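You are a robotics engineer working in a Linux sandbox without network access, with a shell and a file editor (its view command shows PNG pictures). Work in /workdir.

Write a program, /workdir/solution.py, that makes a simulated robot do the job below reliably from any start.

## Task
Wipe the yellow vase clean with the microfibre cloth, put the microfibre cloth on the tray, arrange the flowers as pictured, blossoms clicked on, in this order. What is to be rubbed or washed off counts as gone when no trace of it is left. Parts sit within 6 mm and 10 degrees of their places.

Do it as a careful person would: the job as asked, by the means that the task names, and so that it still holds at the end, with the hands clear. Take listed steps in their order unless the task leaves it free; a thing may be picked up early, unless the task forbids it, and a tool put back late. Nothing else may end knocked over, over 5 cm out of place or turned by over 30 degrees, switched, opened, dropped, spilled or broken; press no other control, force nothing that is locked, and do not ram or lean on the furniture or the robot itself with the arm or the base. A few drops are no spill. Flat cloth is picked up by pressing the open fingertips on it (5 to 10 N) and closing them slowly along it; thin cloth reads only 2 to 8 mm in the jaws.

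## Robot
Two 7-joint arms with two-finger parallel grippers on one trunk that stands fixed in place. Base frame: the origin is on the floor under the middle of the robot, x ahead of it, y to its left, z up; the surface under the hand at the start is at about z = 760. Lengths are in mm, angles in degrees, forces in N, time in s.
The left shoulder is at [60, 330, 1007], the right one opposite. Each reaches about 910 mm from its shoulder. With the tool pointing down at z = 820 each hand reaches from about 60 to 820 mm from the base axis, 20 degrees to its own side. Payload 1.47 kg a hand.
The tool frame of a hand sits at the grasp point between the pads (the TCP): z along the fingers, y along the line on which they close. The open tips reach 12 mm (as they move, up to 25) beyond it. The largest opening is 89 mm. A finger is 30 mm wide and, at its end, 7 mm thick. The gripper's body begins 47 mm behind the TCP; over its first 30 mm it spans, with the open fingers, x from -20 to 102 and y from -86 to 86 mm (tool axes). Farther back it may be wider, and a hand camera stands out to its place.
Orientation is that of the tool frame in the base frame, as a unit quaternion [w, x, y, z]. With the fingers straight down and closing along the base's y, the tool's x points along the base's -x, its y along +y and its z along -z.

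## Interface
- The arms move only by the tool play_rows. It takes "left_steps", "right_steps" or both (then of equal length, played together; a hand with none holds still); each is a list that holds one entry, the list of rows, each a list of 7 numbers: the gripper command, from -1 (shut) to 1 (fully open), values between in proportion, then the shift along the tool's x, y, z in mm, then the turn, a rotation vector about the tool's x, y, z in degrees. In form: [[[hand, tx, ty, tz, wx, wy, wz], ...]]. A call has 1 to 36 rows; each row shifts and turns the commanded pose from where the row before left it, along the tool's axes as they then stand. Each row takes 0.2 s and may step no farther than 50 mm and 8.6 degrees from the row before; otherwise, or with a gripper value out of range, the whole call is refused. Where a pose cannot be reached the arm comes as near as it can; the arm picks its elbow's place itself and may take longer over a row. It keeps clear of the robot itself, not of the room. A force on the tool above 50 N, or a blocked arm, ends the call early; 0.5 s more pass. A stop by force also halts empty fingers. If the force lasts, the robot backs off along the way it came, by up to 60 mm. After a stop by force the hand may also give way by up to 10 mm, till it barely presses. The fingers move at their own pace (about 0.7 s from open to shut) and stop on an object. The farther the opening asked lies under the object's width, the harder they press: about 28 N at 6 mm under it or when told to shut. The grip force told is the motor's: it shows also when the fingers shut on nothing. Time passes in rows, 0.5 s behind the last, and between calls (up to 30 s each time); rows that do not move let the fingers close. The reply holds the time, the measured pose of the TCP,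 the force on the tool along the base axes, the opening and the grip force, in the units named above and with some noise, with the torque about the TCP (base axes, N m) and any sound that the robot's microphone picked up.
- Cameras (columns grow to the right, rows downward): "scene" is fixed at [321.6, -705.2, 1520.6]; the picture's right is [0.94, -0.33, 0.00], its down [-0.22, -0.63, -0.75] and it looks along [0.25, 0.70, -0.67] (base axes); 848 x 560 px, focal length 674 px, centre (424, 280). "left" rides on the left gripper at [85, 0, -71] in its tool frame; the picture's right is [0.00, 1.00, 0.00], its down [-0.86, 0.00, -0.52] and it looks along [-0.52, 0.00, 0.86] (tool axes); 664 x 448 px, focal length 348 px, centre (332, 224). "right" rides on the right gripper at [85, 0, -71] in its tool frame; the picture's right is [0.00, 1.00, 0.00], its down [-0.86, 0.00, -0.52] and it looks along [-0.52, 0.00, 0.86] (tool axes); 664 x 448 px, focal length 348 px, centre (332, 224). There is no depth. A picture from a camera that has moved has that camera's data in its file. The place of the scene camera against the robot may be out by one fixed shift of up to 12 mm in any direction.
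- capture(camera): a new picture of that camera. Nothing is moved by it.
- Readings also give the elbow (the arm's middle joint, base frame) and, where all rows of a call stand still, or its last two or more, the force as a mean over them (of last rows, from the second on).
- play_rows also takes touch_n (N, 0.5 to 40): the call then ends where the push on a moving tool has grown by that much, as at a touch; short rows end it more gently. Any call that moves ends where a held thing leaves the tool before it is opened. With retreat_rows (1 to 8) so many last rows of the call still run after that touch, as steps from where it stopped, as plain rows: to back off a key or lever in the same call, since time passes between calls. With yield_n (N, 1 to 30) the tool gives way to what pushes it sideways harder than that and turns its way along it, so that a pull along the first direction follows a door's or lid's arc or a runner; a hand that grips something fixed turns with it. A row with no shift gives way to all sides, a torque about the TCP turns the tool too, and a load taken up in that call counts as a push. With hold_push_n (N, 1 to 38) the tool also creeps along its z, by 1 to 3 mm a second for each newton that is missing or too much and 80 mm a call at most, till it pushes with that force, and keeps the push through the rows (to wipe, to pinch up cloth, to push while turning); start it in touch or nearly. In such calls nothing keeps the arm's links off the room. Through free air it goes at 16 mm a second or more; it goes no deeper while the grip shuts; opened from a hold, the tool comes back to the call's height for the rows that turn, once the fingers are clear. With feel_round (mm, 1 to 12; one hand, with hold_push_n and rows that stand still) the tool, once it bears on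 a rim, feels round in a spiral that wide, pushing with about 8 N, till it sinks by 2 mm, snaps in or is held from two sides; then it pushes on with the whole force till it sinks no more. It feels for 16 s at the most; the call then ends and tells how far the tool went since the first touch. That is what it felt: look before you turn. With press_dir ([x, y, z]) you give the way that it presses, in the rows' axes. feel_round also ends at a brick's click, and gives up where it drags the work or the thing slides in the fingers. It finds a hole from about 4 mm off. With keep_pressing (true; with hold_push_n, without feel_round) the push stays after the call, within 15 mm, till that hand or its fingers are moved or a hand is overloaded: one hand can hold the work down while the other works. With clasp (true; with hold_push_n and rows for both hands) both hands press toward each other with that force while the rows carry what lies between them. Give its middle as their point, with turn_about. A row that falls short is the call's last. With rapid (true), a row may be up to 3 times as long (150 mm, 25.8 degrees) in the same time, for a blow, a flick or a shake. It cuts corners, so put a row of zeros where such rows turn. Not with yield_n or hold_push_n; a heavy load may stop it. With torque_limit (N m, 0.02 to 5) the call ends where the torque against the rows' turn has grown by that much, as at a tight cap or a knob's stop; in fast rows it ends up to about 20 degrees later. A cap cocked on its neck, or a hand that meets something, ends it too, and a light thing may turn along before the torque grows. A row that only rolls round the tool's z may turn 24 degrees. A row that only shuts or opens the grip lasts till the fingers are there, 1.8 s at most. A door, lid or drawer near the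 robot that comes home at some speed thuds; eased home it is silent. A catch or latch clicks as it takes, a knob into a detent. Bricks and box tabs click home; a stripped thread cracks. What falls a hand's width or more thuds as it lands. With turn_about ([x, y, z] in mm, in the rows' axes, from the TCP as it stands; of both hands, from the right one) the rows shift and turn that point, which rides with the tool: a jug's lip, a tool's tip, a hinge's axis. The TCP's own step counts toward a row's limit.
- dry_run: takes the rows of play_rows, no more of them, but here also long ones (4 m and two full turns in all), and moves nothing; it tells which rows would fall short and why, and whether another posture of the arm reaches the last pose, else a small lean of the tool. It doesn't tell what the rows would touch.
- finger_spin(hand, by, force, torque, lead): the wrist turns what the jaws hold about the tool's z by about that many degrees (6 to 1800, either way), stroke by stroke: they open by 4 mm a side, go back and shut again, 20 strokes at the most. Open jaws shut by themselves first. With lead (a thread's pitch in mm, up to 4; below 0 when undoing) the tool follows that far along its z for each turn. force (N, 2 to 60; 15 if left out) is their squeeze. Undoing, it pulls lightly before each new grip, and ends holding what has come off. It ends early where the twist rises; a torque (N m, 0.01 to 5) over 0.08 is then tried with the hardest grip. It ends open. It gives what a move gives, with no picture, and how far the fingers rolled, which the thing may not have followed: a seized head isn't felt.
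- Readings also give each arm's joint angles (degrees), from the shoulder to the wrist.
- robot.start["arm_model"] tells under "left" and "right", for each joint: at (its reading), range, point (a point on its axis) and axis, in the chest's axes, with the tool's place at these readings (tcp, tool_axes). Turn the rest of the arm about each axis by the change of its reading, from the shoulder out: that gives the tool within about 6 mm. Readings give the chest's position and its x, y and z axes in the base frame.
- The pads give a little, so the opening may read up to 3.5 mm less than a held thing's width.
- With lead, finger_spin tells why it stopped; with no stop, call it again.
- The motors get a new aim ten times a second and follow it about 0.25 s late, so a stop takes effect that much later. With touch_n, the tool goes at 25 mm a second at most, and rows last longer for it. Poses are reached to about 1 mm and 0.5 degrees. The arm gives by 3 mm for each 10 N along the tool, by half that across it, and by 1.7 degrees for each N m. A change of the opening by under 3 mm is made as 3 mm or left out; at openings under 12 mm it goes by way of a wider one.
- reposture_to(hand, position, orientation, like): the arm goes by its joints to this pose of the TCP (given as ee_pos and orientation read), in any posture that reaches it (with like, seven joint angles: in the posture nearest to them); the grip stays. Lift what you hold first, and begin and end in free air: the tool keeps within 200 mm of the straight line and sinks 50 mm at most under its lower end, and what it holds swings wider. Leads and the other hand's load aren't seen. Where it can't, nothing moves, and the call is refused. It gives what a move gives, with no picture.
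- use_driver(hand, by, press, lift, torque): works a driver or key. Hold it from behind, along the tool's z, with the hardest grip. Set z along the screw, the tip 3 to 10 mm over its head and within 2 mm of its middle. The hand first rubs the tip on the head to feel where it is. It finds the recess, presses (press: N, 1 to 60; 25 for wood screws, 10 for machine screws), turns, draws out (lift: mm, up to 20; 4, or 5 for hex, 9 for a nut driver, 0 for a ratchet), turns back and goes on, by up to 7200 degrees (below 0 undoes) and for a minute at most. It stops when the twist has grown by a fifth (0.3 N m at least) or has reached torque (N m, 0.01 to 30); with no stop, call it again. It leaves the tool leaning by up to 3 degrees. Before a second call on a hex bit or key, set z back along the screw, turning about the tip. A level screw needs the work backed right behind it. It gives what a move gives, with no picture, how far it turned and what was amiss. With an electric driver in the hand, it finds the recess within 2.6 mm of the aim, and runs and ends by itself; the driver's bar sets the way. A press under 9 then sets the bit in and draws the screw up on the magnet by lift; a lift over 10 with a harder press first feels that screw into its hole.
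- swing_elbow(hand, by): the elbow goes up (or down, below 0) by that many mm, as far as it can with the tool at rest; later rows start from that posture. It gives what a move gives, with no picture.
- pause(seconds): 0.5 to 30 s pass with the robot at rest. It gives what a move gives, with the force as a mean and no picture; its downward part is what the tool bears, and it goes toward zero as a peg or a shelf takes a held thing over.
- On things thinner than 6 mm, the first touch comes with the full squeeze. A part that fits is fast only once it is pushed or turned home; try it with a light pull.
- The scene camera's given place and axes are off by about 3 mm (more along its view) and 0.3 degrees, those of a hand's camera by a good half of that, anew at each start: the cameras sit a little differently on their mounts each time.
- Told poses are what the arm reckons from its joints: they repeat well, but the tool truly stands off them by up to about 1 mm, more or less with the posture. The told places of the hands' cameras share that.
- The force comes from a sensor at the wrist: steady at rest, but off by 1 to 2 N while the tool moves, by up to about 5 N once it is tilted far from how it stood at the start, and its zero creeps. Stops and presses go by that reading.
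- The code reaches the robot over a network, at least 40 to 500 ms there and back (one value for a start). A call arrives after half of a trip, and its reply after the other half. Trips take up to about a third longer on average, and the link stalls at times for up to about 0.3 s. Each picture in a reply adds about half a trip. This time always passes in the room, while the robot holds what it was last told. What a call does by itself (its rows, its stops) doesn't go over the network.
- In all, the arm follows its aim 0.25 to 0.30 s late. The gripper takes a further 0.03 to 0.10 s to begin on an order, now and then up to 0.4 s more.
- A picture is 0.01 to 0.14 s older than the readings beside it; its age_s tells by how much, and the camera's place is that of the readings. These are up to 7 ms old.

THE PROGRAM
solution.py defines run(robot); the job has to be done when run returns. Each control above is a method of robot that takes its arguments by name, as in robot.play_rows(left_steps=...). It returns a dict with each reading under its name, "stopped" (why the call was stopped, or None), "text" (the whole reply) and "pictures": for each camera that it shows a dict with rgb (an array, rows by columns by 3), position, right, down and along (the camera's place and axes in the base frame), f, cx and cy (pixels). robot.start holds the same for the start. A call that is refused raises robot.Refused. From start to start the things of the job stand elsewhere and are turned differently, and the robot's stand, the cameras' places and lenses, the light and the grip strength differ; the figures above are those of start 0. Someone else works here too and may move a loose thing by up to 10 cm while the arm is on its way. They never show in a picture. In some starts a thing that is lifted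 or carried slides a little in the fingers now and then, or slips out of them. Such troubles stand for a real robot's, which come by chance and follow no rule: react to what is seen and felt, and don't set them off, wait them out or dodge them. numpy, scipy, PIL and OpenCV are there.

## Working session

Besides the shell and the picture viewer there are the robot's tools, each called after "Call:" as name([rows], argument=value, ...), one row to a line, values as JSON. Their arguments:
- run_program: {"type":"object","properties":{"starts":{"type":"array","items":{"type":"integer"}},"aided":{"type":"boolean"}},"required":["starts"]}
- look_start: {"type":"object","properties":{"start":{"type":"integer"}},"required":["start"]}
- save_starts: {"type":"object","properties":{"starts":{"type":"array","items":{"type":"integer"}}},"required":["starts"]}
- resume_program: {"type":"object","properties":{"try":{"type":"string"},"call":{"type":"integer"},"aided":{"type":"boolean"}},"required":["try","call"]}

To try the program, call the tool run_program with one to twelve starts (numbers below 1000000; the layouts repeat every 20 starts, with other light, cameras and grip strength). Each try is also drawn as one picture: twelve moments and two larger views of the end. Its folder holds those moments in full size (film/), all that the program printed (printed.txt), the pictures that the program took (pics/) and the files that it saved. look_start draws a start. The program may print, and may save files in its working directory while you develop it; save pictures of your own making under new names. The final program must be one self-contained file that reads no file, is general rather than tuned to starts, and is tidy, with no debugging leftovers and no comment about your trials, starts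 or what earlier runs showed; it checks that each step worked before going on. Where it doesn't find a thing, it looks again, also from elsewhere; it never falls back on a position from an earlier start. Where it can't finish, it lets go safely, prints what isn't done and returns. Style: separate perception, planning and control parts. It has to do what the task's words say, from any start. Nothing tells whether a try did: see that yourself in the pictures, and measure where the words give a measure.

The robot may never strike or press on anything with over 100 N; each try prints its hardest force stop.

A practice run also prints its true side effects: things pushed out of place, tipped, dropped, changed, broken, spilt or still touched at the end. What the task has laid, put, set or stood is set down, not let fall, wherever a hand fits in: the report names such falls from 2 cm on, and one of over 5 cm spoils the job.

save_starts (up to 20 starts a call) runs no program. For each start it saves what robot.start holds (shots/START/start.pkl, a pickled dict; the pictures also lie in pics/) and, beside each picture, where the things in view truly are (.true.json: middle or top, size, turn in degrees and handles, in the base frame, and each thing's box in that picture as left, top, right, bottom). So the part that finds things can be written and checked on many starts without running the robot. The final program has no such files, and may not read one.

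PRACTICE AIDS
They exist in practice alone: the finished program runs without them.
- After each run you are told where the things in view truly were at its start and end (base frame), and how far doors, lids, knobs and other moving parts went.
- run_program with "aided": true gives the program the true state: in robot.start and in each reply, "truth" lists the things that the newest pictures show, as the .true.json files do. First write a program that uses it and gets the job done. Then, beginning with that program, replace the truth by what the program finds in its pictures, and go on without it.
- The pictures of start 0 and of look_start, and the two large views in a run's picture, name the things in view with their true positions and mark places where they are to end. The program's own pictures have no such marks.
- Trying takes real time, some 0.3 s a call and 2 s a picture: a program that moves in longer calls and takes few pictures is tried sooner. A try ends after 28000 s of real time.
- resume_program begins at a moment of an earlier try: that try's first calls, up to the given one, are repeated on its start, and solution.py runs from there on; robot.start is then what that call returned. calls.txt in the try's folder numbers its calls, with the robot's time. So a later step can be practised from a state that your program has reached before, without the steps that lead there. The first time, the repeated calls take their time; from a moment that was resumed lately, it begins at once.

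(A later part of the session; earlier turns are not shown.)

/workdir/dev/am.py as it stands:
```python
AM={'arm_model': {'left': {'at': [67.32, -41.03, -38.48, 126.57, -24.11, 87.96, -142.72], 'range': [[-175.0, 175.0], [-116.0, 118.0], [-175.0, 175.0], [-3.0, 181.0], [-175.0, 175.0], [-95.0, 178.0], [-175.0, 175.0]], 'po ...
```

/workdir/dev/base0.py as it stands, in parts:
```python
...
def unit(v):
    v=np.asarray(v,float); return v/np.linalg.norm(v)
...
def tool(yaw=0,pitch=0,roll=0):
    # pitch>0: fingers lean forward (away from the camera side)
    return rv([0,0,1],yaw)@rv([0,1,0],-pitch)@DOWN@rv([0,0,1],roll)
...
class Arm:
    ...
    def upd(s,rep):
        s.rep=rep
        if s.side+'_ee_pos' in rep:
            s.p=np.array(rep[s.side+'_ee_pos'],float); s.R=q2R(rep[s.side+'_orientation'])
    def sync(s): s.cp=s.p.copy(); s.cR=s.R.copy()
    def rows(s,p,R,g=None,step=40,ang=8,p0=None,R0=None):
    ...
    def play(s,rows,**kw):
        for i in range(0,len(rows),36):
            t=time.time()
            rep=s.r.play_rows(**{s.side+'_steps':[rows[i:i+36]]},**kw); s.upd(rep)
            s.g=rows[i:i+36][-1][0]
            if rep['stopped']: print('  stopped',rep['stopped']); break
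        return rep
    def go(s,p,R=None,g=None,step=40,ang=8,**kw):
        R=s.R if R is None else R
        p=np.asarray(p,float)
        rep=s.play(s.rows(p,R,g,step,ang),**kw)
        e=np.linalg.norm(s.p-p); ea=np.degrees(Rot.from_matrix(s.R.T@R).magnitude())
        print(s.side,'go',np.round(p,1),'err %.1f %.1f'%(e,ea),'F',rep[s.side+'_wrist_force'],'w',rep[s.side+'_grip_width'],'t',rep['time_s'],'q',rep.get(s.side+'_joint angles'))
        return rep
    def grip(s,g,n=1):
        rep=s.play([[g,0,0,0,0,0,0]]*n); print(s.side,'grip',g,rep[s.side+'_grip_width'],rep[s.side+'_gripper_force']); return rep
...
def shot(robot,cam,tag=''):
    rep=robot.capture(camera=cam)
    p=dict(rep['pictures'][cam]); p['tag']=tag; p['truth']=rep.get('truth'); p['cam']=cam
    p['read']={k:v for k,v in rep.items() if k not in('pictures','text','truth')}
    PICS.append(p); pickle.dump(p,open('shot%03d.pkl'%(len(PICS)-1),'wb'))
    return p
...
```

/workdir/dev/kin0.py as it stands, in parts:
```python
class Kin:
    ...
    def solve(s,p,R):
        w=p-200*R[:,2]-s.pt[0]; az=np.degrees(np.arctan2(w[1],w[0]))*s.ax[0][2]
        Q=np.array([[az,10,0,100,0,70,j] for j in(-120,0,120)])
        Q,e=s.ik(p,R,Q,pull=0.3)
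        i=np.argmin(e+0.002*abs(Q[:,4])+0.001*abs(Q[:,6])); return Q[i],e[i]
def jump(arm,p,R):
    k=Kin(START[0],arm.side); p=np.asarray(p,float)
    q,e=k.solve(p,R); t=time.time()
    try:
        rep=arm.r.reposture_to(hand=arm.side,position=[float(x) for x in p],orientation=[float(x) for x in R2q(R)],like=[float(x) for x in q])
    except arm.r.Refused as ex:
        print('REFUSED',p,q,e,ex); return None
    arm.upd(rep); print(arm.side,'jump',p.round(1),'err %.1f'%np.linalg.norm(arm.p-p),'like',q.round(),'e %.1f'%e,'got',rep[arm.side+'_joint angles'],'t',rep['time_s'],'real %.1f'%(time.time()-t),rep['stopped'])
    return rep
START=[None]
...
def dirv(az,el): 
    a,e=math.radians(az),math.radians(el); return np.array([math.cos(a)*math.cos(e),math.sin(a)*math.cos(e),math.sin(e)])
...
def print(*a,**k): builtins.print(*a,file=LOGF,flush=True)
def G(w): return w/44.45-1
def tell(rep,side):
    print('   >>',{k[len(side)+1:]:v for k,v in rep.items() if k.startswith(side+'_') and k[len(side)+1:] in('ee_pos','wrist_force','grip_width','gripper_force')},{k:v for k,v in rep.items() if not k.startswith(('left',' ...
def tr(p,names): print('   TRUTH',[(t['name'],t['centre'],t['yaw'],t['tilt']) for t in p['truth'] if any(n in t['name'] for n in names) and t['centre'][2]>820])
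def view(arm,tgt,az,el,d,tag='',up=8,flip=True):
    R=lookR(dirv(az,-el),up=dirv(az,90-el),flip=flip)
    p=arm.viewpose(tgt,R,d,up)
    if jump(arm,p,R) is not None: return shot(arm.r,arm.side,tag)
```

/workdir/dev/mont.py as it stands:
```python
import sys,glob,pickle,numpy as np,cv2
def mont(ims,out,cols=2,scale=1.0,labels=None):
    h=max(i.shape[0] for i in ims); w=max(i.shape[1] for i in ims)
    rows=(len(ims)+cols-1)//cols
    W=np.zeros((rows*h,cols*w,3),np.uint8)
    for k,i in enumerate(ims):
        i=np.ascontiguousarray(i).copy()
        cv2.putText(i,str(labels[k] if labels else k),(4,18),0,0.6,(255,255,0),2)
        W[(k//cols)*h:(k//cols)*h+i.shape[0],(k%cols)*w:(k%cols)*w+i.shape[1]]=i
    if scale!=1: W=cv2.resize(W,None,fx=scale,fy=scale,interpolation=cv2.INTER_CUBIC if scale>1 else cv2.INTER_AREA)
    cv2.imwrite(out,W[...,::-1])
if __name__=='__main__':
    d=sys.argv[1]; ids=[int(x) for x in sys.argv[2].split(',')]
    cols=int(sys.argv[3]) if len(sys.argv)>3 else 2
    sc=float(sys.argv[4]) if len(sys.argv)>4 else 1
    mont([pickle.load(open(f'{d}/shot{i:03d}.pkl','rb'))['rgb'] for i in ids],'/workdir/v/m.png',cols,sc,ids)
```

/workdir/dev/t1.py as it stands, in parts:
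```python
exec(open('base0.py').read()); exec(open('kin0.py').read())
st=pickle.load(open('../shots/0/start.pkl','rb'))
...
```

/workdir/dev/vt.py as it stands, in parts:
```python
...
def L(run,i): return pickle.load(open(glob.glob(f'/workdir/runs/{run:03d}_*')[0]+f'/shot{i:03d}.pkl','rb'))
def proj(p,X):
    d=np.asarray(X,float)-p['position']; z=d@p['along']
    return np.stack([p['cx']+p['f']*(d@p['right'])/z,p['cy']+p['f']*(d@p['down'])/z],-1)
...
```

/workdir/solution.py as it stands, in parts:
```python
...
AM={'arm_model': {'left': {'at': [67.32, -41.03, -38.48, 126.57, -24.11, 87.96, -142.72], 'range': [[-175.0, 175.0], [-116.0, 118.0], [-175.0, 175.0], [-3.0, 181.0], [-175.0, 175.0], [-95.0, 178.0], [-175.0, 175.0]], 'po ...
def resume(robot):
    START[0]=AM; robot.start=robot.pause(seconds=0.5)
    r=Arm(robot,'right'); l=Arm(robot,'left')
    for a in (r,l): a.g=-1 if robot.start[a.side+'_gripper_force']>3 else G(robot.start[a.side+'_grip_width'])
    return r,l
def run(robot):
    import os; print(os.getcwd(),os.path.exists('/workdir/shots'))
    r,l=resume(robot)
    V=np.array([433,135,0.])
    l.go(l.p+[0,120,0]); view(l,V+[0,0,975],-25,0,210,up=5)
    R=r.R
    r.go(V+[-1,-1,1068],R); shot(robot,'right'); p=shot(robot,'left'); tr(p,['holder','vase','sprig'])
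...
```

```bash
cd /workdir; cut -c1-330 runs/006_start16/log.txt; python3 dev/mont.py runs/006_start16 1,2,3,5,6,7,8,9,10 3 0.9; tail -1 runs/006_start16/calls.txt
```

```text
/workdir/runs/006_start16 True
left go [ 408.1  297.7 1011.5] err 0.9 0.2 F [-0.1, -0.6, 0.4] w 88.8 t 38.4 q [13.1, -39.0, -21.9, 149.7, 21.2, 54.5, 103.5]
REFUSED [ 338.35764228  179.13245619 1029.19537134] [ 24.30461316 -86.75695669  17.75775196 179.          23.53713619
  22.30287616 173.        ] 111.65594533204154 it found no way there; nothing moved
right go [ 432.  134. 1068.] err 0.8 0.0 F [-0.4, 0.2, 0.0] w 11.2 t 39.5 q [39.3, 26.2, 17.6, 66.4, -7.6, 88.3, 145.5]
   TRUTH [('yellow vase', [433.0, 135.0, 832.0], -82.0, 0), ('stem holder', [432.0, 134.0, 910.0], 51.0, 0), ('sprig', [527.0, -19.0, 831.0], -90.0, 3), ('sprig', [433.0, 134.0, 1002.0], -90.0, 2)]
right go [ 432.  134. 1055.] err 0.4 0.0 F [-0.5, 0.0, -0.1] w 11.2 t 41.5 q [39.0, 25.7, 17.5, 69.5, -7.4, 85.8, 145.5]
   >> {'ee_pos': [432.2, 133.8, 1054.7], 'wrist_force': [-0.5, 0.0, -0.1], 'grip_width': 11.2, 'gripper_force': 22.3} {'stopped': None, 'time_s': 41.5}
right go [ 432.  134. 1040.] err 0.4 0.0 F [-0.5, 0.1, 0.1] w 11.2 t 43.2 q [38.8, 25.3, 17.4, 72.5, -7.3, 83.2, 145.5]
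   >> {'ee_pos': [432.3, 134.0, 1040.3], 'wrist_force': [-0.5, 0.1, 0.1], 'grip_width': 11.2, 'gripper_force': 21.1} {'stopped': None, 'time_s': 43.2}
  stopped stopped in row 6 (right hand): the force on the tool changed by as much as was asked; the commanded pose now lies on the row's line, as far along as the tool got
right go [ 432.  134. 1025.] err 7.6 0.0 F [-0.2, 0.0, 0.0] w 11.2 t 45.0 q [38.7, 25.1, 17.3, 74.0, -7.3, 81.9, 145.6]
   >> {'ee_pos': [432.2, 134.4, 1032.6], 'wrist_force': [-0.2, 0.0, 0.0], 'grip_width': 11.2, 'gripper_force': 21.3} {'stopped': "stopped in row 6 (right hand): the force on the tool changed by as much as was asked; the commanded pose now lies on the row's line, as far along as the tool got", 'time_s': 45.0, 'stopped in row 6 (r
   TRUTH [('yellow vase', [433.0, 135.0, 832.0], -82.0, 0), ('stem holder', [433.0, 134.0, 910.0], 51.0, 0), ('sprig', [527.0, -19.0, 831.0], -90.0, 3), ('sprig', [432.0, 135.0, 967.0], -90.0, 2)]
   >> {'ee_pos': [432.5, 134.9, 1032.4], 'wrist_force': [-0.6, -0.4, 9.9], 'grip_width': 11.2, 'gripper_force': 21.6} {'stopped': None, 'time_s': 46.8}
t_gripper_force: 21.6
right_joint angles: [38.6, 24.7, 17.3, 74.8, -7.2, 80.9, 145.5]
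right_elbow: [182.1, -212.9, 1252.2]
right joints allow a turn about the tool's z of: [30.0, -340.0]
chest position: [-0.0, 0.0, 1007.0]
chest axes: [[1.0, 0.0, 0.0002], [0.0, 1.0, 0.0001], [-0.0002, -0.0001, 1.0]]
   TRUTH [('yellow vase', [433.0, 135.0, 832.0], -82.0, 0), ('stem holder', [433.0, 134.0, 910.0], 51.0, 0), ('sprig', [527.0, -19.0, 831.0], -90.0, 3), ('sprig', [433.0, 135.0, 967.0], -90.0, 2)]
right grip -0.3250843644544432 30.0 0.0
right go [ 432.5  134.8 1092.3] err 8.3 0.5 F [0.0, 0.1, 0.2] w 30.0 t 49.7 q [40.4, 27.1, 16.9, 62.4, -7.8, 91.2, 145.4]
   TRUTH [('yellow vase', [433.0, 135.0, 832.0], -82.0, 0), ('stem holder', [433.0, 134.0, 910.0], 51.0, 0), ('sprig', [527.0, -19.0, 831.0], -90.0, 3), ('sprig', [433.0, 135.0, 967.0], -90.0, 2)]
right go [ 461. -179. 1102.] err 1.3 0.5 F [-0.5, 0.1, -0.1] w 55.2 t 52.3 q [17.9, -9.2, 2.2, 104.6, 0.8, 84.8, 122.9]
right go [ 461. -179.  852.] err 1.3 0.3 F [-0.2, 0.9, 0.2] w 55.2 t 54.4 q [17.0, 2.3, 3.6, 135.1, -0.7, 42.8, 124.0]
right go [ 461. -179.  806.] err 0.8 0.4 F [-0.2, 0.3, 0.4] w 55.2 t 55.6 q [17.0, 8.0, 3.6, 137.4, -1.2, 34.2, 124.5]
right grip -1 32.8 21.9
   >> {'ee_pos': [460.9, -179.0, 805.5], 'wrist_force': [-0.4, 0.2, 0.4], 'grip_width': 32.8, 'gripper_force': 21.9} {'stopped': None, 'time_s': 57.4}
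right go [ 461. -179. 1102.] err 0.8 0.2 F [-0.3, 0.2, -0.5] w 32.8 t 59.9 q [15.8, -9.1, 4.3, 104.5, 0.6, 84.8, 123.0]
right go [ 432.  134. 1075.] err 1.0 0.1 F [-0.3, 0.3, -0.2] w 32.8 t 62.3 q [38.2, 26.9, 19.8, 64.5, -8.9, 89.8, 159.0]
   TRUTH [('yellow vase', [433.0, 135.0, 832.0], -82.0, 0), ('stem holder', [433.0, 134.0, 910.0], 51.0, 0), ('sprig', [527.0, -19.0, 831.0], -90.0, 3), ('sprig', [433.0, 135.0, 967.0], -90.0, 2), ('white blossom', [432.0, 134.0, 1054.0], 77.0, 1)]
52 62.5 s captureTraceback (most recent call last):
  File "/workdir/dev/mont.py", line 16, in <module>
    mont([pickle.load(open(f'{d}/shot{i:03d}.pkl','rb'))['rgb'] for i in ids],'/workdir/v/m.png',cols,sc,ids)
                      ~~~~^^^^^^^^^^^^^^^^^^^^^^^^^^^^^
FileNotFoundError: [Errno 2] No such file or directory: 'runs/006_start16/shot010.pkl'
```

View /workdir/v/m.png

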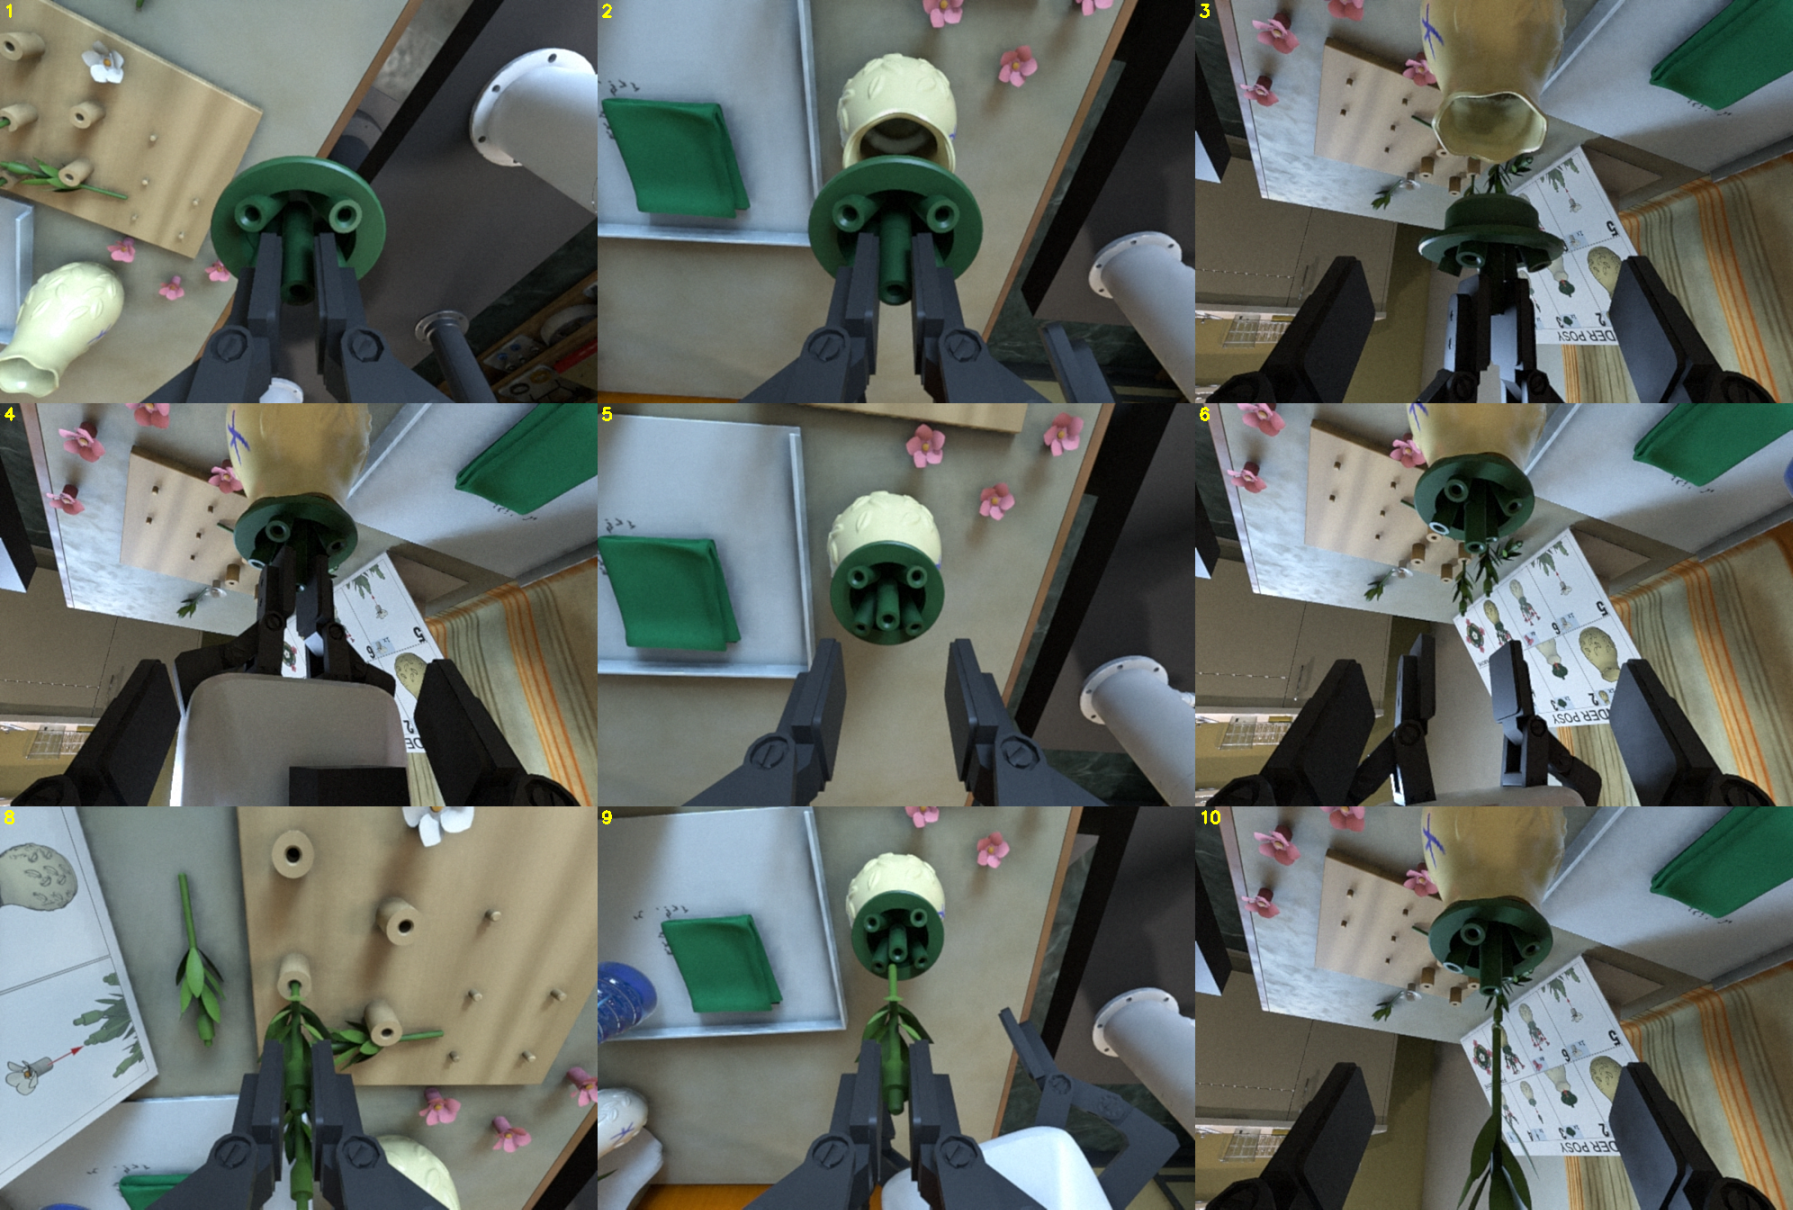

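```bash
cd /workdir/dev && python3 - <<'EOF'
import re
s=open('base0.py').read()
s=s.replace("""        rep=s.play(s.rows(p,R,g,step,ang),**kw)
""","""        rep=s.play(s.rows(p,R,g,step,ang,s.cp,s.cR),**kw)
        s.cp,s.cR=p.copy(),R.copy()
        if rep['stopped'] or kw.get('hold_push_n'): s.sync()
        elif np.linalg.norm(s.p-p)>2.5 and np.linalg.norm(rep[s.side+'_wrist_force'])<3: print('   resync',(s.p-p).round(1)); s.sync()
""").replace("R=s.R if R is None else R\n        p=np","R=s.cR if R is None else R\n        p=np")
open('base0.py','w').write(s)
s=open('kin0.py').read()
s=s.replace("arm.upd(rep); print(arm.side,'jump'","arm.upd(rep); arm.cp,arm.cR=p.copy(),R.copy(); print(arm.side,'jump'")
s=s.replace("""{k:v for k,v in rep.items() if not k.startswith(('left','right','chest')) and""","""{k:v for k,v in rep.items() if not k.startswith(('left','right','chest','stopped')) and""")
s+='''
def resume(robot):
    START[0]=AM; robot.start=robot.pause(seconds=0.5)
    r=Arm(robot,'right'); l=Arm(robot,'left')
    for a in (r,l): a.g=-1 if robot.start[a.side+'_gripper_force']>3 else G(robot.start[a.side+'_grip_width'])
    return r,l
def along(z,x):
    z=unit(z); y=unit(np.cross(z,x)); return np.array([np.cross(y,z),y,z]).T
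def near(p,name,X):
    c=[t for t in p['truth'] if name in t['name']]; return min(c,key=lambda t:np.linalg.norm(np.array(t['centre'])-X))
'''
open('kin0.py','w').write(s)
EOF
cat > e5.py <<'EOF'
def press(r,n,step):
    for i in range(n):
        rep=r.play([[r.g,0,0,step,0,0,0]]); tell(rep,'right')
        if np.linalg.norm(rep['right_wrist_force'])>22: break
    r.sync()
def run(robot):
    r,l=resume(robot)
    V=np.array([433,135,0.])
    view(l,V+[0,0,985],-80,0,210,up=5)
    R=r.R
    r.go(V+[0,0,1062],R); shot(robot,'right'); p=shot(robot,'left'); tr(p,['sprig','blossom'])
    tell(r.go(V+[0,0,1040],R,step=2,touch_n=2),'right')
    press(r,7,1.0)
    p=shot(robot,'left'); tr(p,['sprig','blossom'])
    r.grip(G(50)); r.go(r.p+[0,0,60]); shot(robot,'right');p=shot(robot,'left'); tr(p,['holder','vase','sprig','blossom'])
    # outer sprig, toward the right arm
    R=tool(90); S=np.array([527,-19,890.])
    r.go(S+[0,0,220],R,g=G(35)); r.go(S+[0,0,6],R); tell(r.grip(-1),'right'); r.go(S+[0,0,200],R); p=shot(robot,'right')
    off=r.R.T@(np.array(near(p,'sprig',r.p)['centre'])-r.p); print('off',off)
    a=dirv(51-180,70); M=V+[0,0,882+33.7]+25.5*dirv(51-180,0)
    R=along(-a,dirv(51-180+60,0))
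    def tcp(d): return M+a*(d+59)-R@off
    r.go(tcp(50),R); r.go(tcp(6),R); shot(robot,'right'); p=shot(robot,'left'); tr(p,['holder','vase','sprig'])
    tell(r.go(tcp(-36),R,step=3,touch_n=3),'right'); print('depth',(r.p-tcp(0))@a)
    if (r.p-tcp(0))@a>-10:
        rep=r.play([[-1,0,0,0,0,0,0]]*5,hold_push_n=5,feel_round=5); tell(rep,'right'); r.sync()
        tell(r.go(r.p-a*35,R,step=3,touch_n=3),'right'); print('depth',(r.p-tcp(0))@a)
    p=shot(robot,'left'); tr(p,['holder','vase','sprig'])
    r.grip(G(28)); r.go(r.p+60*a); p=shot(robot,'right'); shot(robot,'left'); tr(p,['holder','vase','sprig'])
    t=near(p,'sprig',M+30*a); c=np.array(t['centre']); a2=dirv(51-180,90-t['tilt']); top=c+59*a2; print('top',top)
    B=np.array([268,-76,760.]); R=tool(75)
    r.go(B+[0,0,330],R,g=G(55)); r.go(B+[0,0,34],R); tell(r.grip(-1),'right'); r.go(B+[0,0,330],R); p=shot(robot,'right')
    off=r.R.T@(np.array(near(p,'blossom',r.p)['centre'])-r.p); print('off',off)
    R=along(-a2,dirv(51-180+60,0))
    def tcp(d): return top+a2*(d+11.5)-R@off
    r.go(tcp(50),R); r.go(tcp(5),R); shot(robot,'right'); p=shot(robot,'left'); tr(p,['holder','vase','sprig','blossom'])
    tell(r.go(tcp(-12),R,step=2,touch_n=2),'right'); print('depth',(r.p-tcp(0))@a2)
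    press(r,6,1.0); print('depth',(r.p-tcp(0))@a2)
    p=shot(robot,'left'); tr(p,['holder','vase','sprig','blossom'])
    r.grip(G(45)); r.go(r.p+60*a2); p=shot(robot,'right'); shot(robot,'left'); tr(p,['holder','vase','sprig','blossom'])
EOF
cat base0.py kin0.py am.py e5.py > ../solution.py
```

```text
(no output)
```

Call:
resume_program(try="006_start16", call=52, aided=true)

```text
start 16: the program ran to its end; ended at 117 s after 55 calls; force stops 0; side effects: none; picture: runs/007_start16/film.png
truly, at the start (base frame, mm): microfibre cloth middle [660.0, 216.0, 775.0], its own corners [[600.0, 276.0, 768.0], [598.0, 266.0, 774.0], [590.0, 264.0, 780.0], [606.0, 277.0, 785.0]], 27% lying open; yellow vase middle [433.0, 135.0, 832.0], turned -83.0 degrees; tray top [697.0, 184.0, 765.0], turned -87.0 degrees; stem holder middle [290.0, -218.0, 788.0], turned 73.0 degrees; sprig middle [528.0, -19.0, 831.0], turned -90.0 degrees; sprig middle [528.0, -89.0, 831.0], turned -90.0 degrees; sprig middle [595.0, -89.0, 773.0], turned -142.0 degrees; sprig middle [477.0, -36.0, 785.0], turned 89.0 degrees; sprig middle [447.0, -289.0, 773.0], turned 26.0 degrees; white blossom middle [461.0, -179.0, 783.0], turned 77.0 degrees; pink blossom middle [406.0, 39.0, 771.0], turned -73.0 degrees; pink blossom middle [286.0, 15.0, 771.0], turned -65.0 degrees; pink blossom middle [331.0, 78.0, 771.0], turned -105.0 degrees; pink blossom middle [268.0, -76.0, 771.0], turned 3.0 degrees; flower stand middle [440.0, -90.0, 780.0], turned -90.0 degrees; spray head middle [807.0, 251.0, 890.0], turned -175.0 degrees
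truly, at the end (base frame, mm): microfibre cloth middle [660.0, 216.0, 775.0], its own corners [[600.0, 276.0, 768.0], [598.0, 266.0, 774.0], [590.0, 264.0, 780.0], [606.0, 277.0, 785.0]], 27% lying open; yellow vase middle [433.0, 135.0, 832.0], turned -82.0 degrees; tray top [697.0, 184.0, 765.0], turned -87.0 degrees; stem holder middle [435.0, 136.0, 910.0], turned 51.0 degrees; sprig middle [411.0, 106.0, 942.0], turned -66.0 degrees; sprig middle [434.0, 138.0, 967.0], turned -90.0 degrees; sprig middle [595.0, -89.0, 773.0], turned -142.0 degrees; sprig middle [476.0, -36.0, 785.0], turned 89.0 degrees; sprig middle [447.0, -289.0, 773.0], turned 26.0 degrees; white blossom middle [441.0, 49.0, 769.0], turned 12.0 degrees; pink blossom middle [337.0, 66.0, 771.0], turned 131.0 degrees; pink blossom middle [286.0, 15.0, 771.0], turned -65.0 degrees; pink blossom middle [318.0, 87.0, 771.0], turned -120.0 degrees; pink blossom middle [356.0, -17.0, 781.0], turned -46.0 degrees; flower stand middle [439.0, -90.0, 780.0], turned -90.0 degrees; tray middle [697.0, 184.0, 772.0], turned -87.0 degrees
```

```bash
cd /workdir; cut -c1-400 runs/007_start16/log.txt | sed 's/ q \[.*//'; ls runs/007_start16/; tail -1 runs/007_start16/calls.txt
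```

```text
left jump [ 414.9  237.8 1039.2] err 0.2 like [-13. -23.  -5. 142.  58.  80.  62.] e 0.0 got [-12.7, -23.4, -5.0, 142.5, 57.6, 80.1, 62.0] t 66.7 real 3.6 None
right go [ 433.  135. 1062.] err 0.6 0.0 F [-0.1, 0.2, -0.1] w 32.8 t 67.9
   TRUTH [('sprig', [527.0, -19.0, 831.0], -90.0, 3), ('sprig', [433.0, 135.0, 967.0], -90.0, 2), ('white blossom', [434.0, 135.0, 1040.0], 77.0, 0)]
  stopped stopped in row 4 (right hand): the force on the tool changed by as much as was asked; the commanded pose now lies on the row's line, as far along as the tool got
right go [ 433.  135. 1040.] err 19.5 0.0 F [-0.1, 0.3, 1.2] w 32.8 t 69.7
   >> {'ee_pos': [433.2, 135.5, 1059.5], 'wrist_force': [-0.1, 0.3, 1.2], 'grip_width': 32.8, 'gripper_force': 21.3} {'time_s': 69.7}
   >> {'ee_pos': [433.2, 135.6, 1059.4], 'wrist_force': [-0.2, 0.2, 2.4], 'grip_width': 32.8, 'gripper_force': 21.1} {'time_s': 70.6}
   >> {'ee_pos': [433.2, 135.7, 1059.4], 'wrist_force': [0.0, 0.2, 3.8], 'grip_width': 32.8, 'gripper_force': 22.3} {'time_s': 71.4}
   >> {'ee_pos': [433.2, 136.0, 1059.4], 'wrist_force': [-0.2, 0.1, 4.9], 'grip_width': 32.8, 'gripper_force': 22.3} {'time_s': 72.3}
   >> {'ee_pos': [433.4, 135.9, 1059.4], 'wrist_force': [-0.3, 0.1, 5.9], 'grip_width': 32.8, 'gripper_force': 21.9} {'time_s': 73.2}
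   >> {'ee_pos': [433.4, 135.8, 1059.3], 'wrist_force': [-0.4, 0.2, 6.9], 'grip_width': 32.8, 'gripper_force': 21.8} {'time_s': 74.0}
   >> {'ee_pos': [433.5, 135.8, 1059.3], 'wrist_force': [-0.4, 0.3, 8.1], 'grip_width': 32.8, 'gripper_force': 22.1} {'time_s': 74.9}
   >> {'ee_pos': [433.6, 135.9, 1059.2], 'wrist_force': [-0.3, 0.3, 9.4], 'grip_width': 32.8, 'gripper_force': 22.0} {'time_s': 75.7}
   TRUTH [('sprig', [527.0, -19.0, 831.0], -90.0, 3), ('sprig', [433.0, 136.0, 966.0], -90.0, 3), ('white blossom', [434.0, 136.0, 1037.0], 77.0, 1)]
right grip 0.12485939257592804 49.6 0.0
   resync [-0.2 -0.6 -6.9]
right go [ 433.6  135.8 1118.9] err 6.9 0.7 F [-0.4, 0.2, 0.1] w 49.6 t 78.6
   TRUTH [('yellow vase', [433.0, 135.0, 832.0], -82.0, 0), ('stem holder', [433.0, 134.0, 910.0], 51.0, 0), ('sprig', [527.0, -19.0, 831.0], -90.0, 3), ('sprig', [433.0, 136.0, 967.0], -90.0, 3)]
right go [ 527.  -19. 1110.] err 0.6 0.4 F [-0.6, 0.3, 0.0] w 34.8 t 80.8
right go [527. -19. 896.] err 1.4 0.2 F [-0.2, 0.1, -0.2] w 34.8 t 82.8
right grip -1 11.2 21.9
   >> {'ee_pos': [527.7, -18.1, 895.3], 'wrist_force': [-0.1, 0.2, 0.0], 'grip_width': 11.2, 'gripper_force': 21.9} {'time_s': 84.1}
right go [ 527.  -19. 1090.] err 0.7 0.2 F [-0.4, 0.0, -0.4] w 11.2 t 85.7
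off [5.99700711e-01 1.15974560e-02 6.72002993e+01]
right go [ 378.8   68.9 1081.4] err 0.3 0.4 F [-0.2, 0.1, 0.2] w 11.2 t 87.7
right go [ 388.3   80.6 1040. ] err 0.5 0.4 F [-0.1, 0.1, 0.1] w 11.2 t 88.8
   TRUTH [('yellow vase', [433.0, 135.0, 832.0], -82.0, 0), ('stem holder', [433.0, 134.0, 910.0], 51.0, 0), ('sprig', [402.0, 98.0, 976.0], -66.0, 19), ('sprig', [433.0, 136.0, 967.0], -90.0, 3)]
  stopped stopped in row 15 (right hand): the force on the tool changed by as much as was asked; the commanded pose now lies on the row's line, as far along as the tool got
right go [ 397.3   91.8 1000.6] err 5.3 0.4 F [0.5, 0.4, 0.5] w 11.2 t 92.8
   >> {'ee_pos': [396.6, 91.3, 1005.8], 'wrist_force': [0.5, 0.4, 0.5], 'grip_width': 11.2, 'gripper_force': 21.2} {'time_s': 92.8}
depth -30.8053213531857
   TRUTH [('yellow vase', [433.0, 135.0, 832.0], -82.0, 0), ('stem holder', [434.0, 136.0, 910.0], 51.0, 0), ('sprig', [411.0, 108.0, 943.0], -66.0, 19), ('sprig', [434.0, 137.0, 967.0], -90.0, 3)]
right grip -0.3700787401574803 28.0 0.1
right go [ 383.7   75.4 1062.2] err 0.9 0.1 F [-0.6, 0.4, 0.1] w 28.0 t 95.3
   TRUTH [('yellow vase', [433.0, 135.0, 832.0], -82.0, 0), ('stem holder', [434.0, 136.0, 910.0], 51.0, 0), ('sprig', [410.0, 106.0, 942.0], -66.0, 23), ('sprig', [434.0, 137.0, 967.0], -90.0, 3)]
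top [395.49219107  88.08434801 996.30978635]
right go [ 268.  -76. 1090.] err 0.7 0.4 F [0.0, 0.0, 0.1] w 55.2 t 97.5
right go [268. -76. 794.] err 1.6 0.5 F [-0.5, 0.0, 0.0] w 55.2 t 99.8
right grip -1 32.8 21.6
   >> {'ee_pos': [267.8, -77.4, 794.5], 'wrist_force': [-0.2, 0.1, 0.1], 'grip_width': 32.8, 'gripper_force': 21.6} {'time_s': 101.4}
right go [ 268.  -76. 1090.] err 0.7 0.5 F [0.1, 0.1, 0.0] w 32.8 t 103.7
off [-1.55871318 -1.33489384 23.09303946]
right go [ 374.2   60.6 1073.4] err 0.8 0.5 F [-0.1, 0.1, 0.1] w 32.8 t 105.7
right go [ 385.2   74.2 1032. ] err 1.0 0.4 F [0.0, 0.1, 0.4] w 32.8 t 106.8
   TRUTH [('yellow vase', [433.0, 135.0, 832.0], -82.0, 0), ('stem holder', [434.0, 136.0, 910.0], 51.0, 0), ('sprig', [410.0, 106.0, 942.0], -66.0, 23), ('sprig', [434.0, 137.0, 967.0], -90.0, 3), ('pink blossom', [391.0, 82.0, 1010.0], 39.0, 23)]
  stopped stopped in row 5 (right hand): the force on the tool changed by as much as was asked; the commanded pose now lies on the row's line, as far along as the tool got
right go [ 389.4   79.4 1016.4] err 12.5 0.4 F [-0.4, -0.3, 0.6] w 32.8 t 108.6
   >> {'ee_pos': [385.9, 75.9, 1027.8], 'wrist_force': [-0.4, -0.3, 0.6], 'grip_width': 32.8, 'gripper_force': 21.9} {'time_s': 108.6}
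depth 0.4523671346012489
   >> {'ee_pos': [385.9, 75.8, 1027.6], 'wrist_force': [-0.7, -0.6, 1.9], 'grip_width': 32.8, 'gripper_force': 22.3} {'time_s': 109.5}
   >> {'ee_pos': [386.9, 75.6, 1027.0], 'wrist_force': [-1.2, -1.0, 3.6], 'grip_width': 32.8, 'gripper_force': 21.8} {'time_s': 110.4}
   >> {'ee_pos': [386.9, 76.4, 1027.0], 'wrist_force': [-1.4, -1.4, 5.0], 'grip_width': 32.8, 'gripper_force': 22.0} {'time_s': 111.2}
   >> {'ee_pos': [387.0, 76.3, 1026.9], 'wrist_force': [-1.4, -1.4, 4.9], 'grip_width': 32.8, 'gripper_force': 21.7} {'time_s': 112.1}
   >> {'ee_pos': [387.4, 77.1, 1027.4], 'wrist_force': [-1.8, -2.3, 7.6], 'grip_width': 32.8, 'gripper_force': 22.3} {'time_s': 112.9}
   >> {'ee_pos': [387.5, 77.2, 1027.3], 'wrist_force': [-2.3, -2.6, 8.8], 'grip_width': 32.8, 'gripper_force': 21.8} {'time_s': 113.8}
depth -0.7960690527241714
   TRUTH [('yellow vase', [433.0, 135.0, 832.0], -82.0, 0), ('stem holder', [435.0, 136.0, 910.0], 51.0, 0), ('sprig', [411.0, 107.0, 942.0], -66.0, 22), ('sprig', [435.0, 138.0, 967.0], -90.0, 3), ('pink blossom', [394.0, 86.0, 1007.0], 39.0, 24)]
right grip 0.01237345331833506 44.8 0.1
   resync [ 1.   0.1 -6. ]
right go [ 372.3   58.6 1082.6] err 6.1 0.8 F [-0.3, -0.2, 0.0] w 44.8 t 116.5
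   TRUTH [('yellow vase', [433.0, 135.0, 832.0], -82.0, 0), ('stem holder', [435.0, 136.0, 910.0], 51.0, 0), ('sprig', [411.0, 106.0, 942.0], -66.0, 23), ('sprig', [434.0, 138.0, 967.0], -90.0, 3)]
calls.txt
film
film.png
log.txt
pics
printed.txt
shot000.pkl
shot001.pkl
shot002.pkl
shot003.pkl
shot004.pkl
shot005.pkl
shot006.pkl
shot007.pkl
shot008.pkl
shot009.pkl
shot010.pkl
shot011.pkl
shot012.pkl
shot013.pkl
shot014.pkl
shot015.pkl
shot016.pkl
shot017.pkl
solution.py
107 116.8 s capture
```

```bash
cd /workdir/dev; python3 - <<'EOF'
from vt import *
def crop(p,X,h=60,s=4,gain=1.3):
    u,v=proj(p,X).round().astype(int); im=cv2.copyMakeBorder(p['rgb'],200,200,200,200,0)[v+200-h:v+200+h,u+200-h:u+200+h]
    return cv2.resize((255*(im/255.)**(1/gain)).astype(np.uint8),None,fx=s,fy=s,interpolation=cv2.INTER_CUBIC)
ims=[crop(L(7,i),(433,135,1028),50,4.5) for i in (0,1,2)]+[crop(L(7,i),(395,88,998),50,4.5) for i in (13,14,15)]
ims+=[cv2.resize(L(7,i)['rgb'],(450,304),interpolation=cv2.INTER_AREA) for i in (13,14,6)]
mont(ims,'/workdir/v/m.png',3)
EOF
```

```text
(no output)
```

View /workdir/v/m.png

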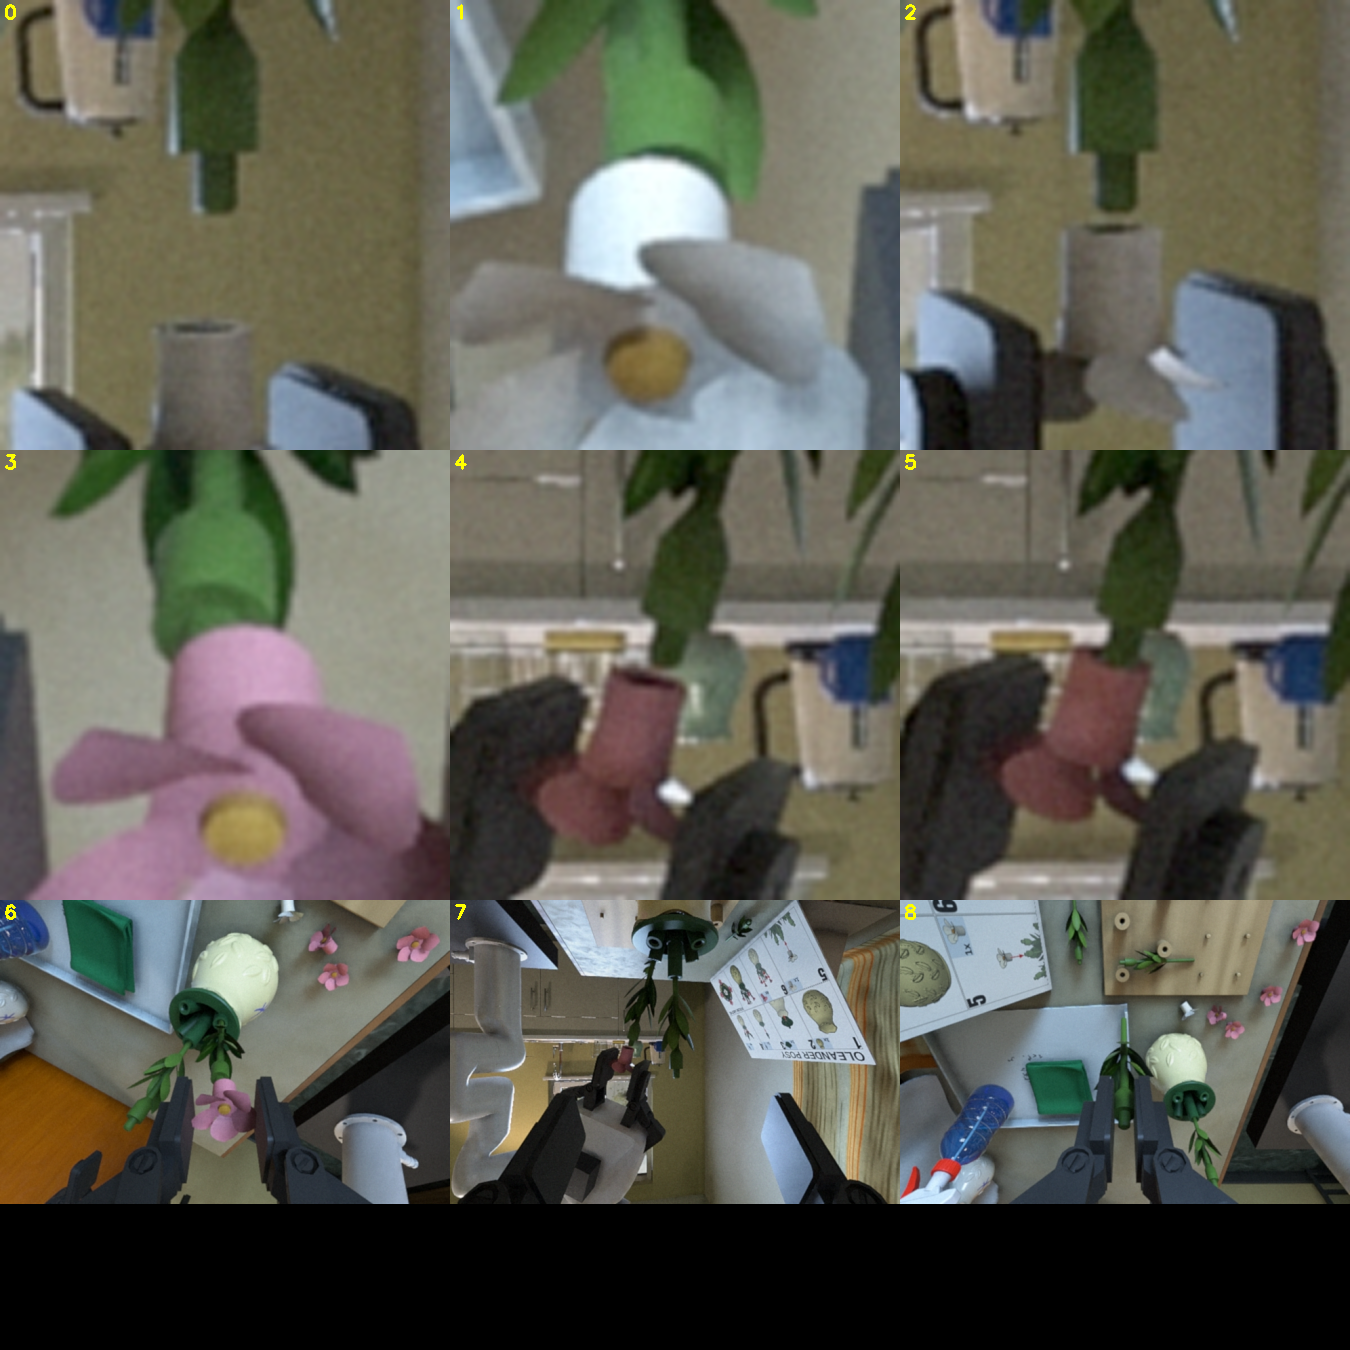

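```bash
cd /workdir/dev && cat > t2.py <<'EOF'
exec(open('base0.py').read()); exec(open('kin0.py').read().split('LOGF=')[0])
import json
def along(z,x):
    z=unit(z); y=unit(np.cross(z,x)); return np.array([np.cross(y,z),y,z]).T
def truth(s):
    out={}
    for c in ['scene','right','left']:
        for t in json.load(open(f'../shots/{s}/pics/000_{c}.true.json'))['things']:
            out[(t['name'],tuple(t.get('centre',t.get('top'))))]=t
    return list(out.values())
st=pickle.load(open('../shots/0/start.pkl','rb'))
K={s:Kin(st,s) for s in('right','left')}
def margin(k,p,R):
    q,e=k.solve(p,R); return e<1 and q[3]>25
for s in range(20):
    T=truth(s); v=[t for t in T if t['name']=='yellow vase'][0]; V=np.array(v['centre'][:2]+[0.])
    line=''
    for off in (45,0):
      for az in [None]+[v['yaw']+90+off+90*i for i in range(4)]:
        a=np.array([0,0,1.]) if az is None else dirv(az,69); M=V+[0,0,938] if az is None else V+[0,0,915.7]+25.5*dirv(az,0)
        w=''
        for sd in K:
            ok=all(margin(K[sd],M+a*d,along(-a,[1,0,0])) for d in(95,140))
            w+=sd[0].upper() if ok else '-'
        line+=w+' '
      line+='| '
    for nm in('sprig','blossom','holder'):
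        for t in T:
            if nm in t['name']:
                line+=''.join(sd[0].upper() if margin(K[sd],np.array(t['centre'][:2]+[z]),tool(0,0,180)) else '-' for sd,z in(('right',850),('left',850)))+' '
        line+='| '
    print('%2d'%s,V[:2],line)
EOF
python3 t2.py
```

```text
 0 [543.  91.] RL -L RL RL -- | RL -- -L RL RL | RL R- R- R- RL | RL RL RL RL R- | RL | 
 1 [541. 154.] -L -L -L RL -- | -L -- -L RL RL | RL R- R- R- RL | RL RL RL RL RL | RL | 
 2 [432. 212.] -L -L -L RL RL | -L -L -L RL RL | RL RL RL RL RL | RL RL RL RL RL | RL | 
 3 [469.   7.] RL -L RL RL R- | RL -L RL RL R- | RL R- RL R- RL | RL RL RL R- R- | R- | 
 4 [365.  13.] RL RL RL RL RL | RL RL RL RL RL | RL R- R- RL RL | RL RL RL RL R- | -L | 
 5 [488. 224.] -L -L -L RL -L | -L -L -L RL RL | RL RL RL RL RL | RL RL RL RL RL | RL | 
 6 [496.  46.] RL -L RL RL R- | RL -- -L RL RL | RL R- R- RL R- | RL RL RL RL RL | R- | 
 7 [430. 121.] RL -L RL RL RL | RL -L -L RL RL | RL RL R- R- RL | R- RL RL RL RL | RL | 
 8 [375. 127.] RL -L RL RL RL | RL RL -L RL RL | RL RL RL RL RL | RL RL RL RL RL | RL | 
 9 [382. 163.] RL -L RL RL RL | RL -L -L RL RL | RL RL RL RL RL | RL RL RL RL RL | RL | 
10 [502. 141.] -L -L RL RL -L | -L -L -L RL RL | RL RL R- RL RL | RL RL RL R- RL | RL | 
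11 [538. 211.] -L -L -L RL -L | -L -- -L RL RL | RL RL RL RL -- | RL RL RL RL RL | RL | 
12 [554.   5.] RL -L RL RL R- | RL -- -L RL R- | R- R- R- R- RL | RL R- RL R- RL | R- | 
13 [475.  91.] RL -L RL RL RL | RL -L -L RL RL | RL RL RL RL RL | RL RL RL R- RL | RL | 
14 [430.  84.] RL -L RL RL RL | RL RL -L RL RL | RL RL R- RL R- | RL RL RL RL RL | RL | 
15 [383. -27.] RL RL RL RL RL | RL RL RL RL RL | RL R- R- RL RL | RL RL RL R- | -L | 
16 [433. 135.] RL -L RL RL RL | RL -L -L RL RL | RL RL RL RL R- | RL RL RL RL RL | RL | 
17 [382.  59.] RL -L RL RL RL | RL RL RL RL RL | RL R- RL RL RL | RL RL R- RL R- | RL | 
18 [436.  50.] RL -L RL RL RL | RL -L -L RL RL | R- R- R- RL RL | RL RL RL RL R- | RL | 
19 [427. 227.] -L -L -L RL RL | -L -L -L RL RL | RL RL RL RL RL | RL RL RL RL RL | RL | 
```

```bash
cd /workdir/dev && cat > e6.py <<'EOF'
def cl(p): print('  CLOTH',[{k:v for k,v in t.items() if k!='name'} for t in p['truth'] if 'cloth' in t['name']])
def run(robot):
    START[0]=robot.start
    r=Arm(robot,'right'); l=Arm(robot,'left')
    V=np.array([433,135,0.]); C=np.array([655,212,0.])
    R=tool(0,0,180)
    jump(l,C+[0,0,900],R); l.go(C+[0,0,825],R,g=G(60))
    tell(l.go(C+[0,0,775],R,step=4,touch_n=5),'left')
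    rows=[[G(w),0,0,0,0,0,0] for w in np.linspace(60,0,13)]+[[-1,0,0,0,0,0,0]]*2
    tell(l.play(rows,hold_push_n=7),'left'); l.sync(); cl(shot(robot,'left'))
    l.go(C+[0,0,860],R,step=15); cl(shot(robot,'scene'))
    tell(l.go(C+[0,0,1020],R,step=20),'left'); cl(shot(robot,'scene')); shot(robot,'left')
    view(r,C+[0,0,960],50,5,260)
    R=along(dirv(-30,-40),[0,0,1])
    l.go([420,300,1020],R); cl(shot(robot,'scene')); shot(robot,'left')
    view(r,[420,300,960],85,10,300)
EOF
cat base0.py kin0.py am.py e6.py > ../solution.py
```

```text
(no output)
```

Call:
run_program(starts=[16], aided=true)

```text
start 16: the program ran to its end; ended at 27 s after 17 calls; force stops 0; side effects: green cloth is still touched; picture: runs/008_start16/film.png
truly, at the start (base frame, mm): microfibre cloth middle [660.0, 216.0, 775.0], its own corners [[600.0, 276.0, 768.0], [598.0, 266.0, 774.0], [590.0, 264.0, 780.0], [606.0, 277.0, 785.0]], 27% lying open; yellow vase middle [433.0, 135.0, 832.0], turned -83.0 degrees; tray top [697.0, 184.0, 765.0], turned -87.0 degrees; stem holder middle [290.0, -218.0, 788.0], turned 73.0 degrees; sprig middle [528.0, -19.0, 831.0], turned -90.0 degrees; sprig middle [528.0, -89.0, 831.0], turned -90.0 degrees; sprig middle [595.0, -89.0, 773.0], turned -142.0 degrees; sprig middle [477.0, -36.0, 785.0], turned 89.0 degrees; sprig middle [447.0, -289.0, 773.0], turned 26.0 degrees; white blossom middle [461.0, -179.0, 783.0], turned 77.0 degrees; pink blossom middle [406.0, 39.0, 771.0], turned -73.0 degrees; pink blossom middle [286.0, 15.0, 771.0], turned -65.0 degrees; pink blossom middle [331.0, 78.0, 771.0], turned -105.0 degrees; pink blossom middle [268.0, -76.0, 771.0], turned 3.0 degrees; flower stand middle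 [440.0, -90.0, 780.0], turned -90.0 degrees; spray head middle [807.0, 251.0, 890.0], turned -175.0 degrees
truly, at the end (base frame, mm): microfibre cloth middle [444.0, 287.0, 1000.0], its own corners [[439.0, 301.0, 933.0], [435.0, 318.0, 944.0], [427.0, 331.0, 946.0], [441.0, 327.0, 951.0]], 12% lying open; yellow vase middle [433.0, 135.0, 832.0], turned -83.0 degrees; tray top [697.0, 184.0, 765.0], turned -87.0 degrees; stem holder middle [290.0, -218.0, 788.0], turned 73.0 degrees; sprig middle [528.0, -19.0, 831.0], turned -90.0 degrees; sprig middle [528.0, -89.0, 831.0], turned -90.0 degrees; sprig middle [595.0, -89.0, 773.0], turned -142.0 degrees; sprig middle [477.0, -36.0, 785.0], turned 89.0 degrees; sprig middle [447.0, -289.0, 773.0], turned 26.0 degrees; white blossom middle [461.0, -179.0, 783.0], turned 77.0 degrees; pink blossom middle [406.0, 39.0, 771.0], turned -73.0 degrees; pink blossom middle [286.0, 15.0, 771.0], turned -65.0 degrees; pink blossom middle [331.0, 78.0, 771.0], turned -105.0 degrees; pink blossom middle [268.0, -76.0, 771.0], turned 3.0 degrees; flower stand middle [440.0, -90.0, 780.0], turned -90.0 degrees; tray middle [697.0, 184.0, 772.0], turned -87.0 degrees
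truly, parts that move: nozzle turns from 0 (shut) to 90 (open) degrees: 0 at the start, 0 to 0 on the way, 0 at the end
```

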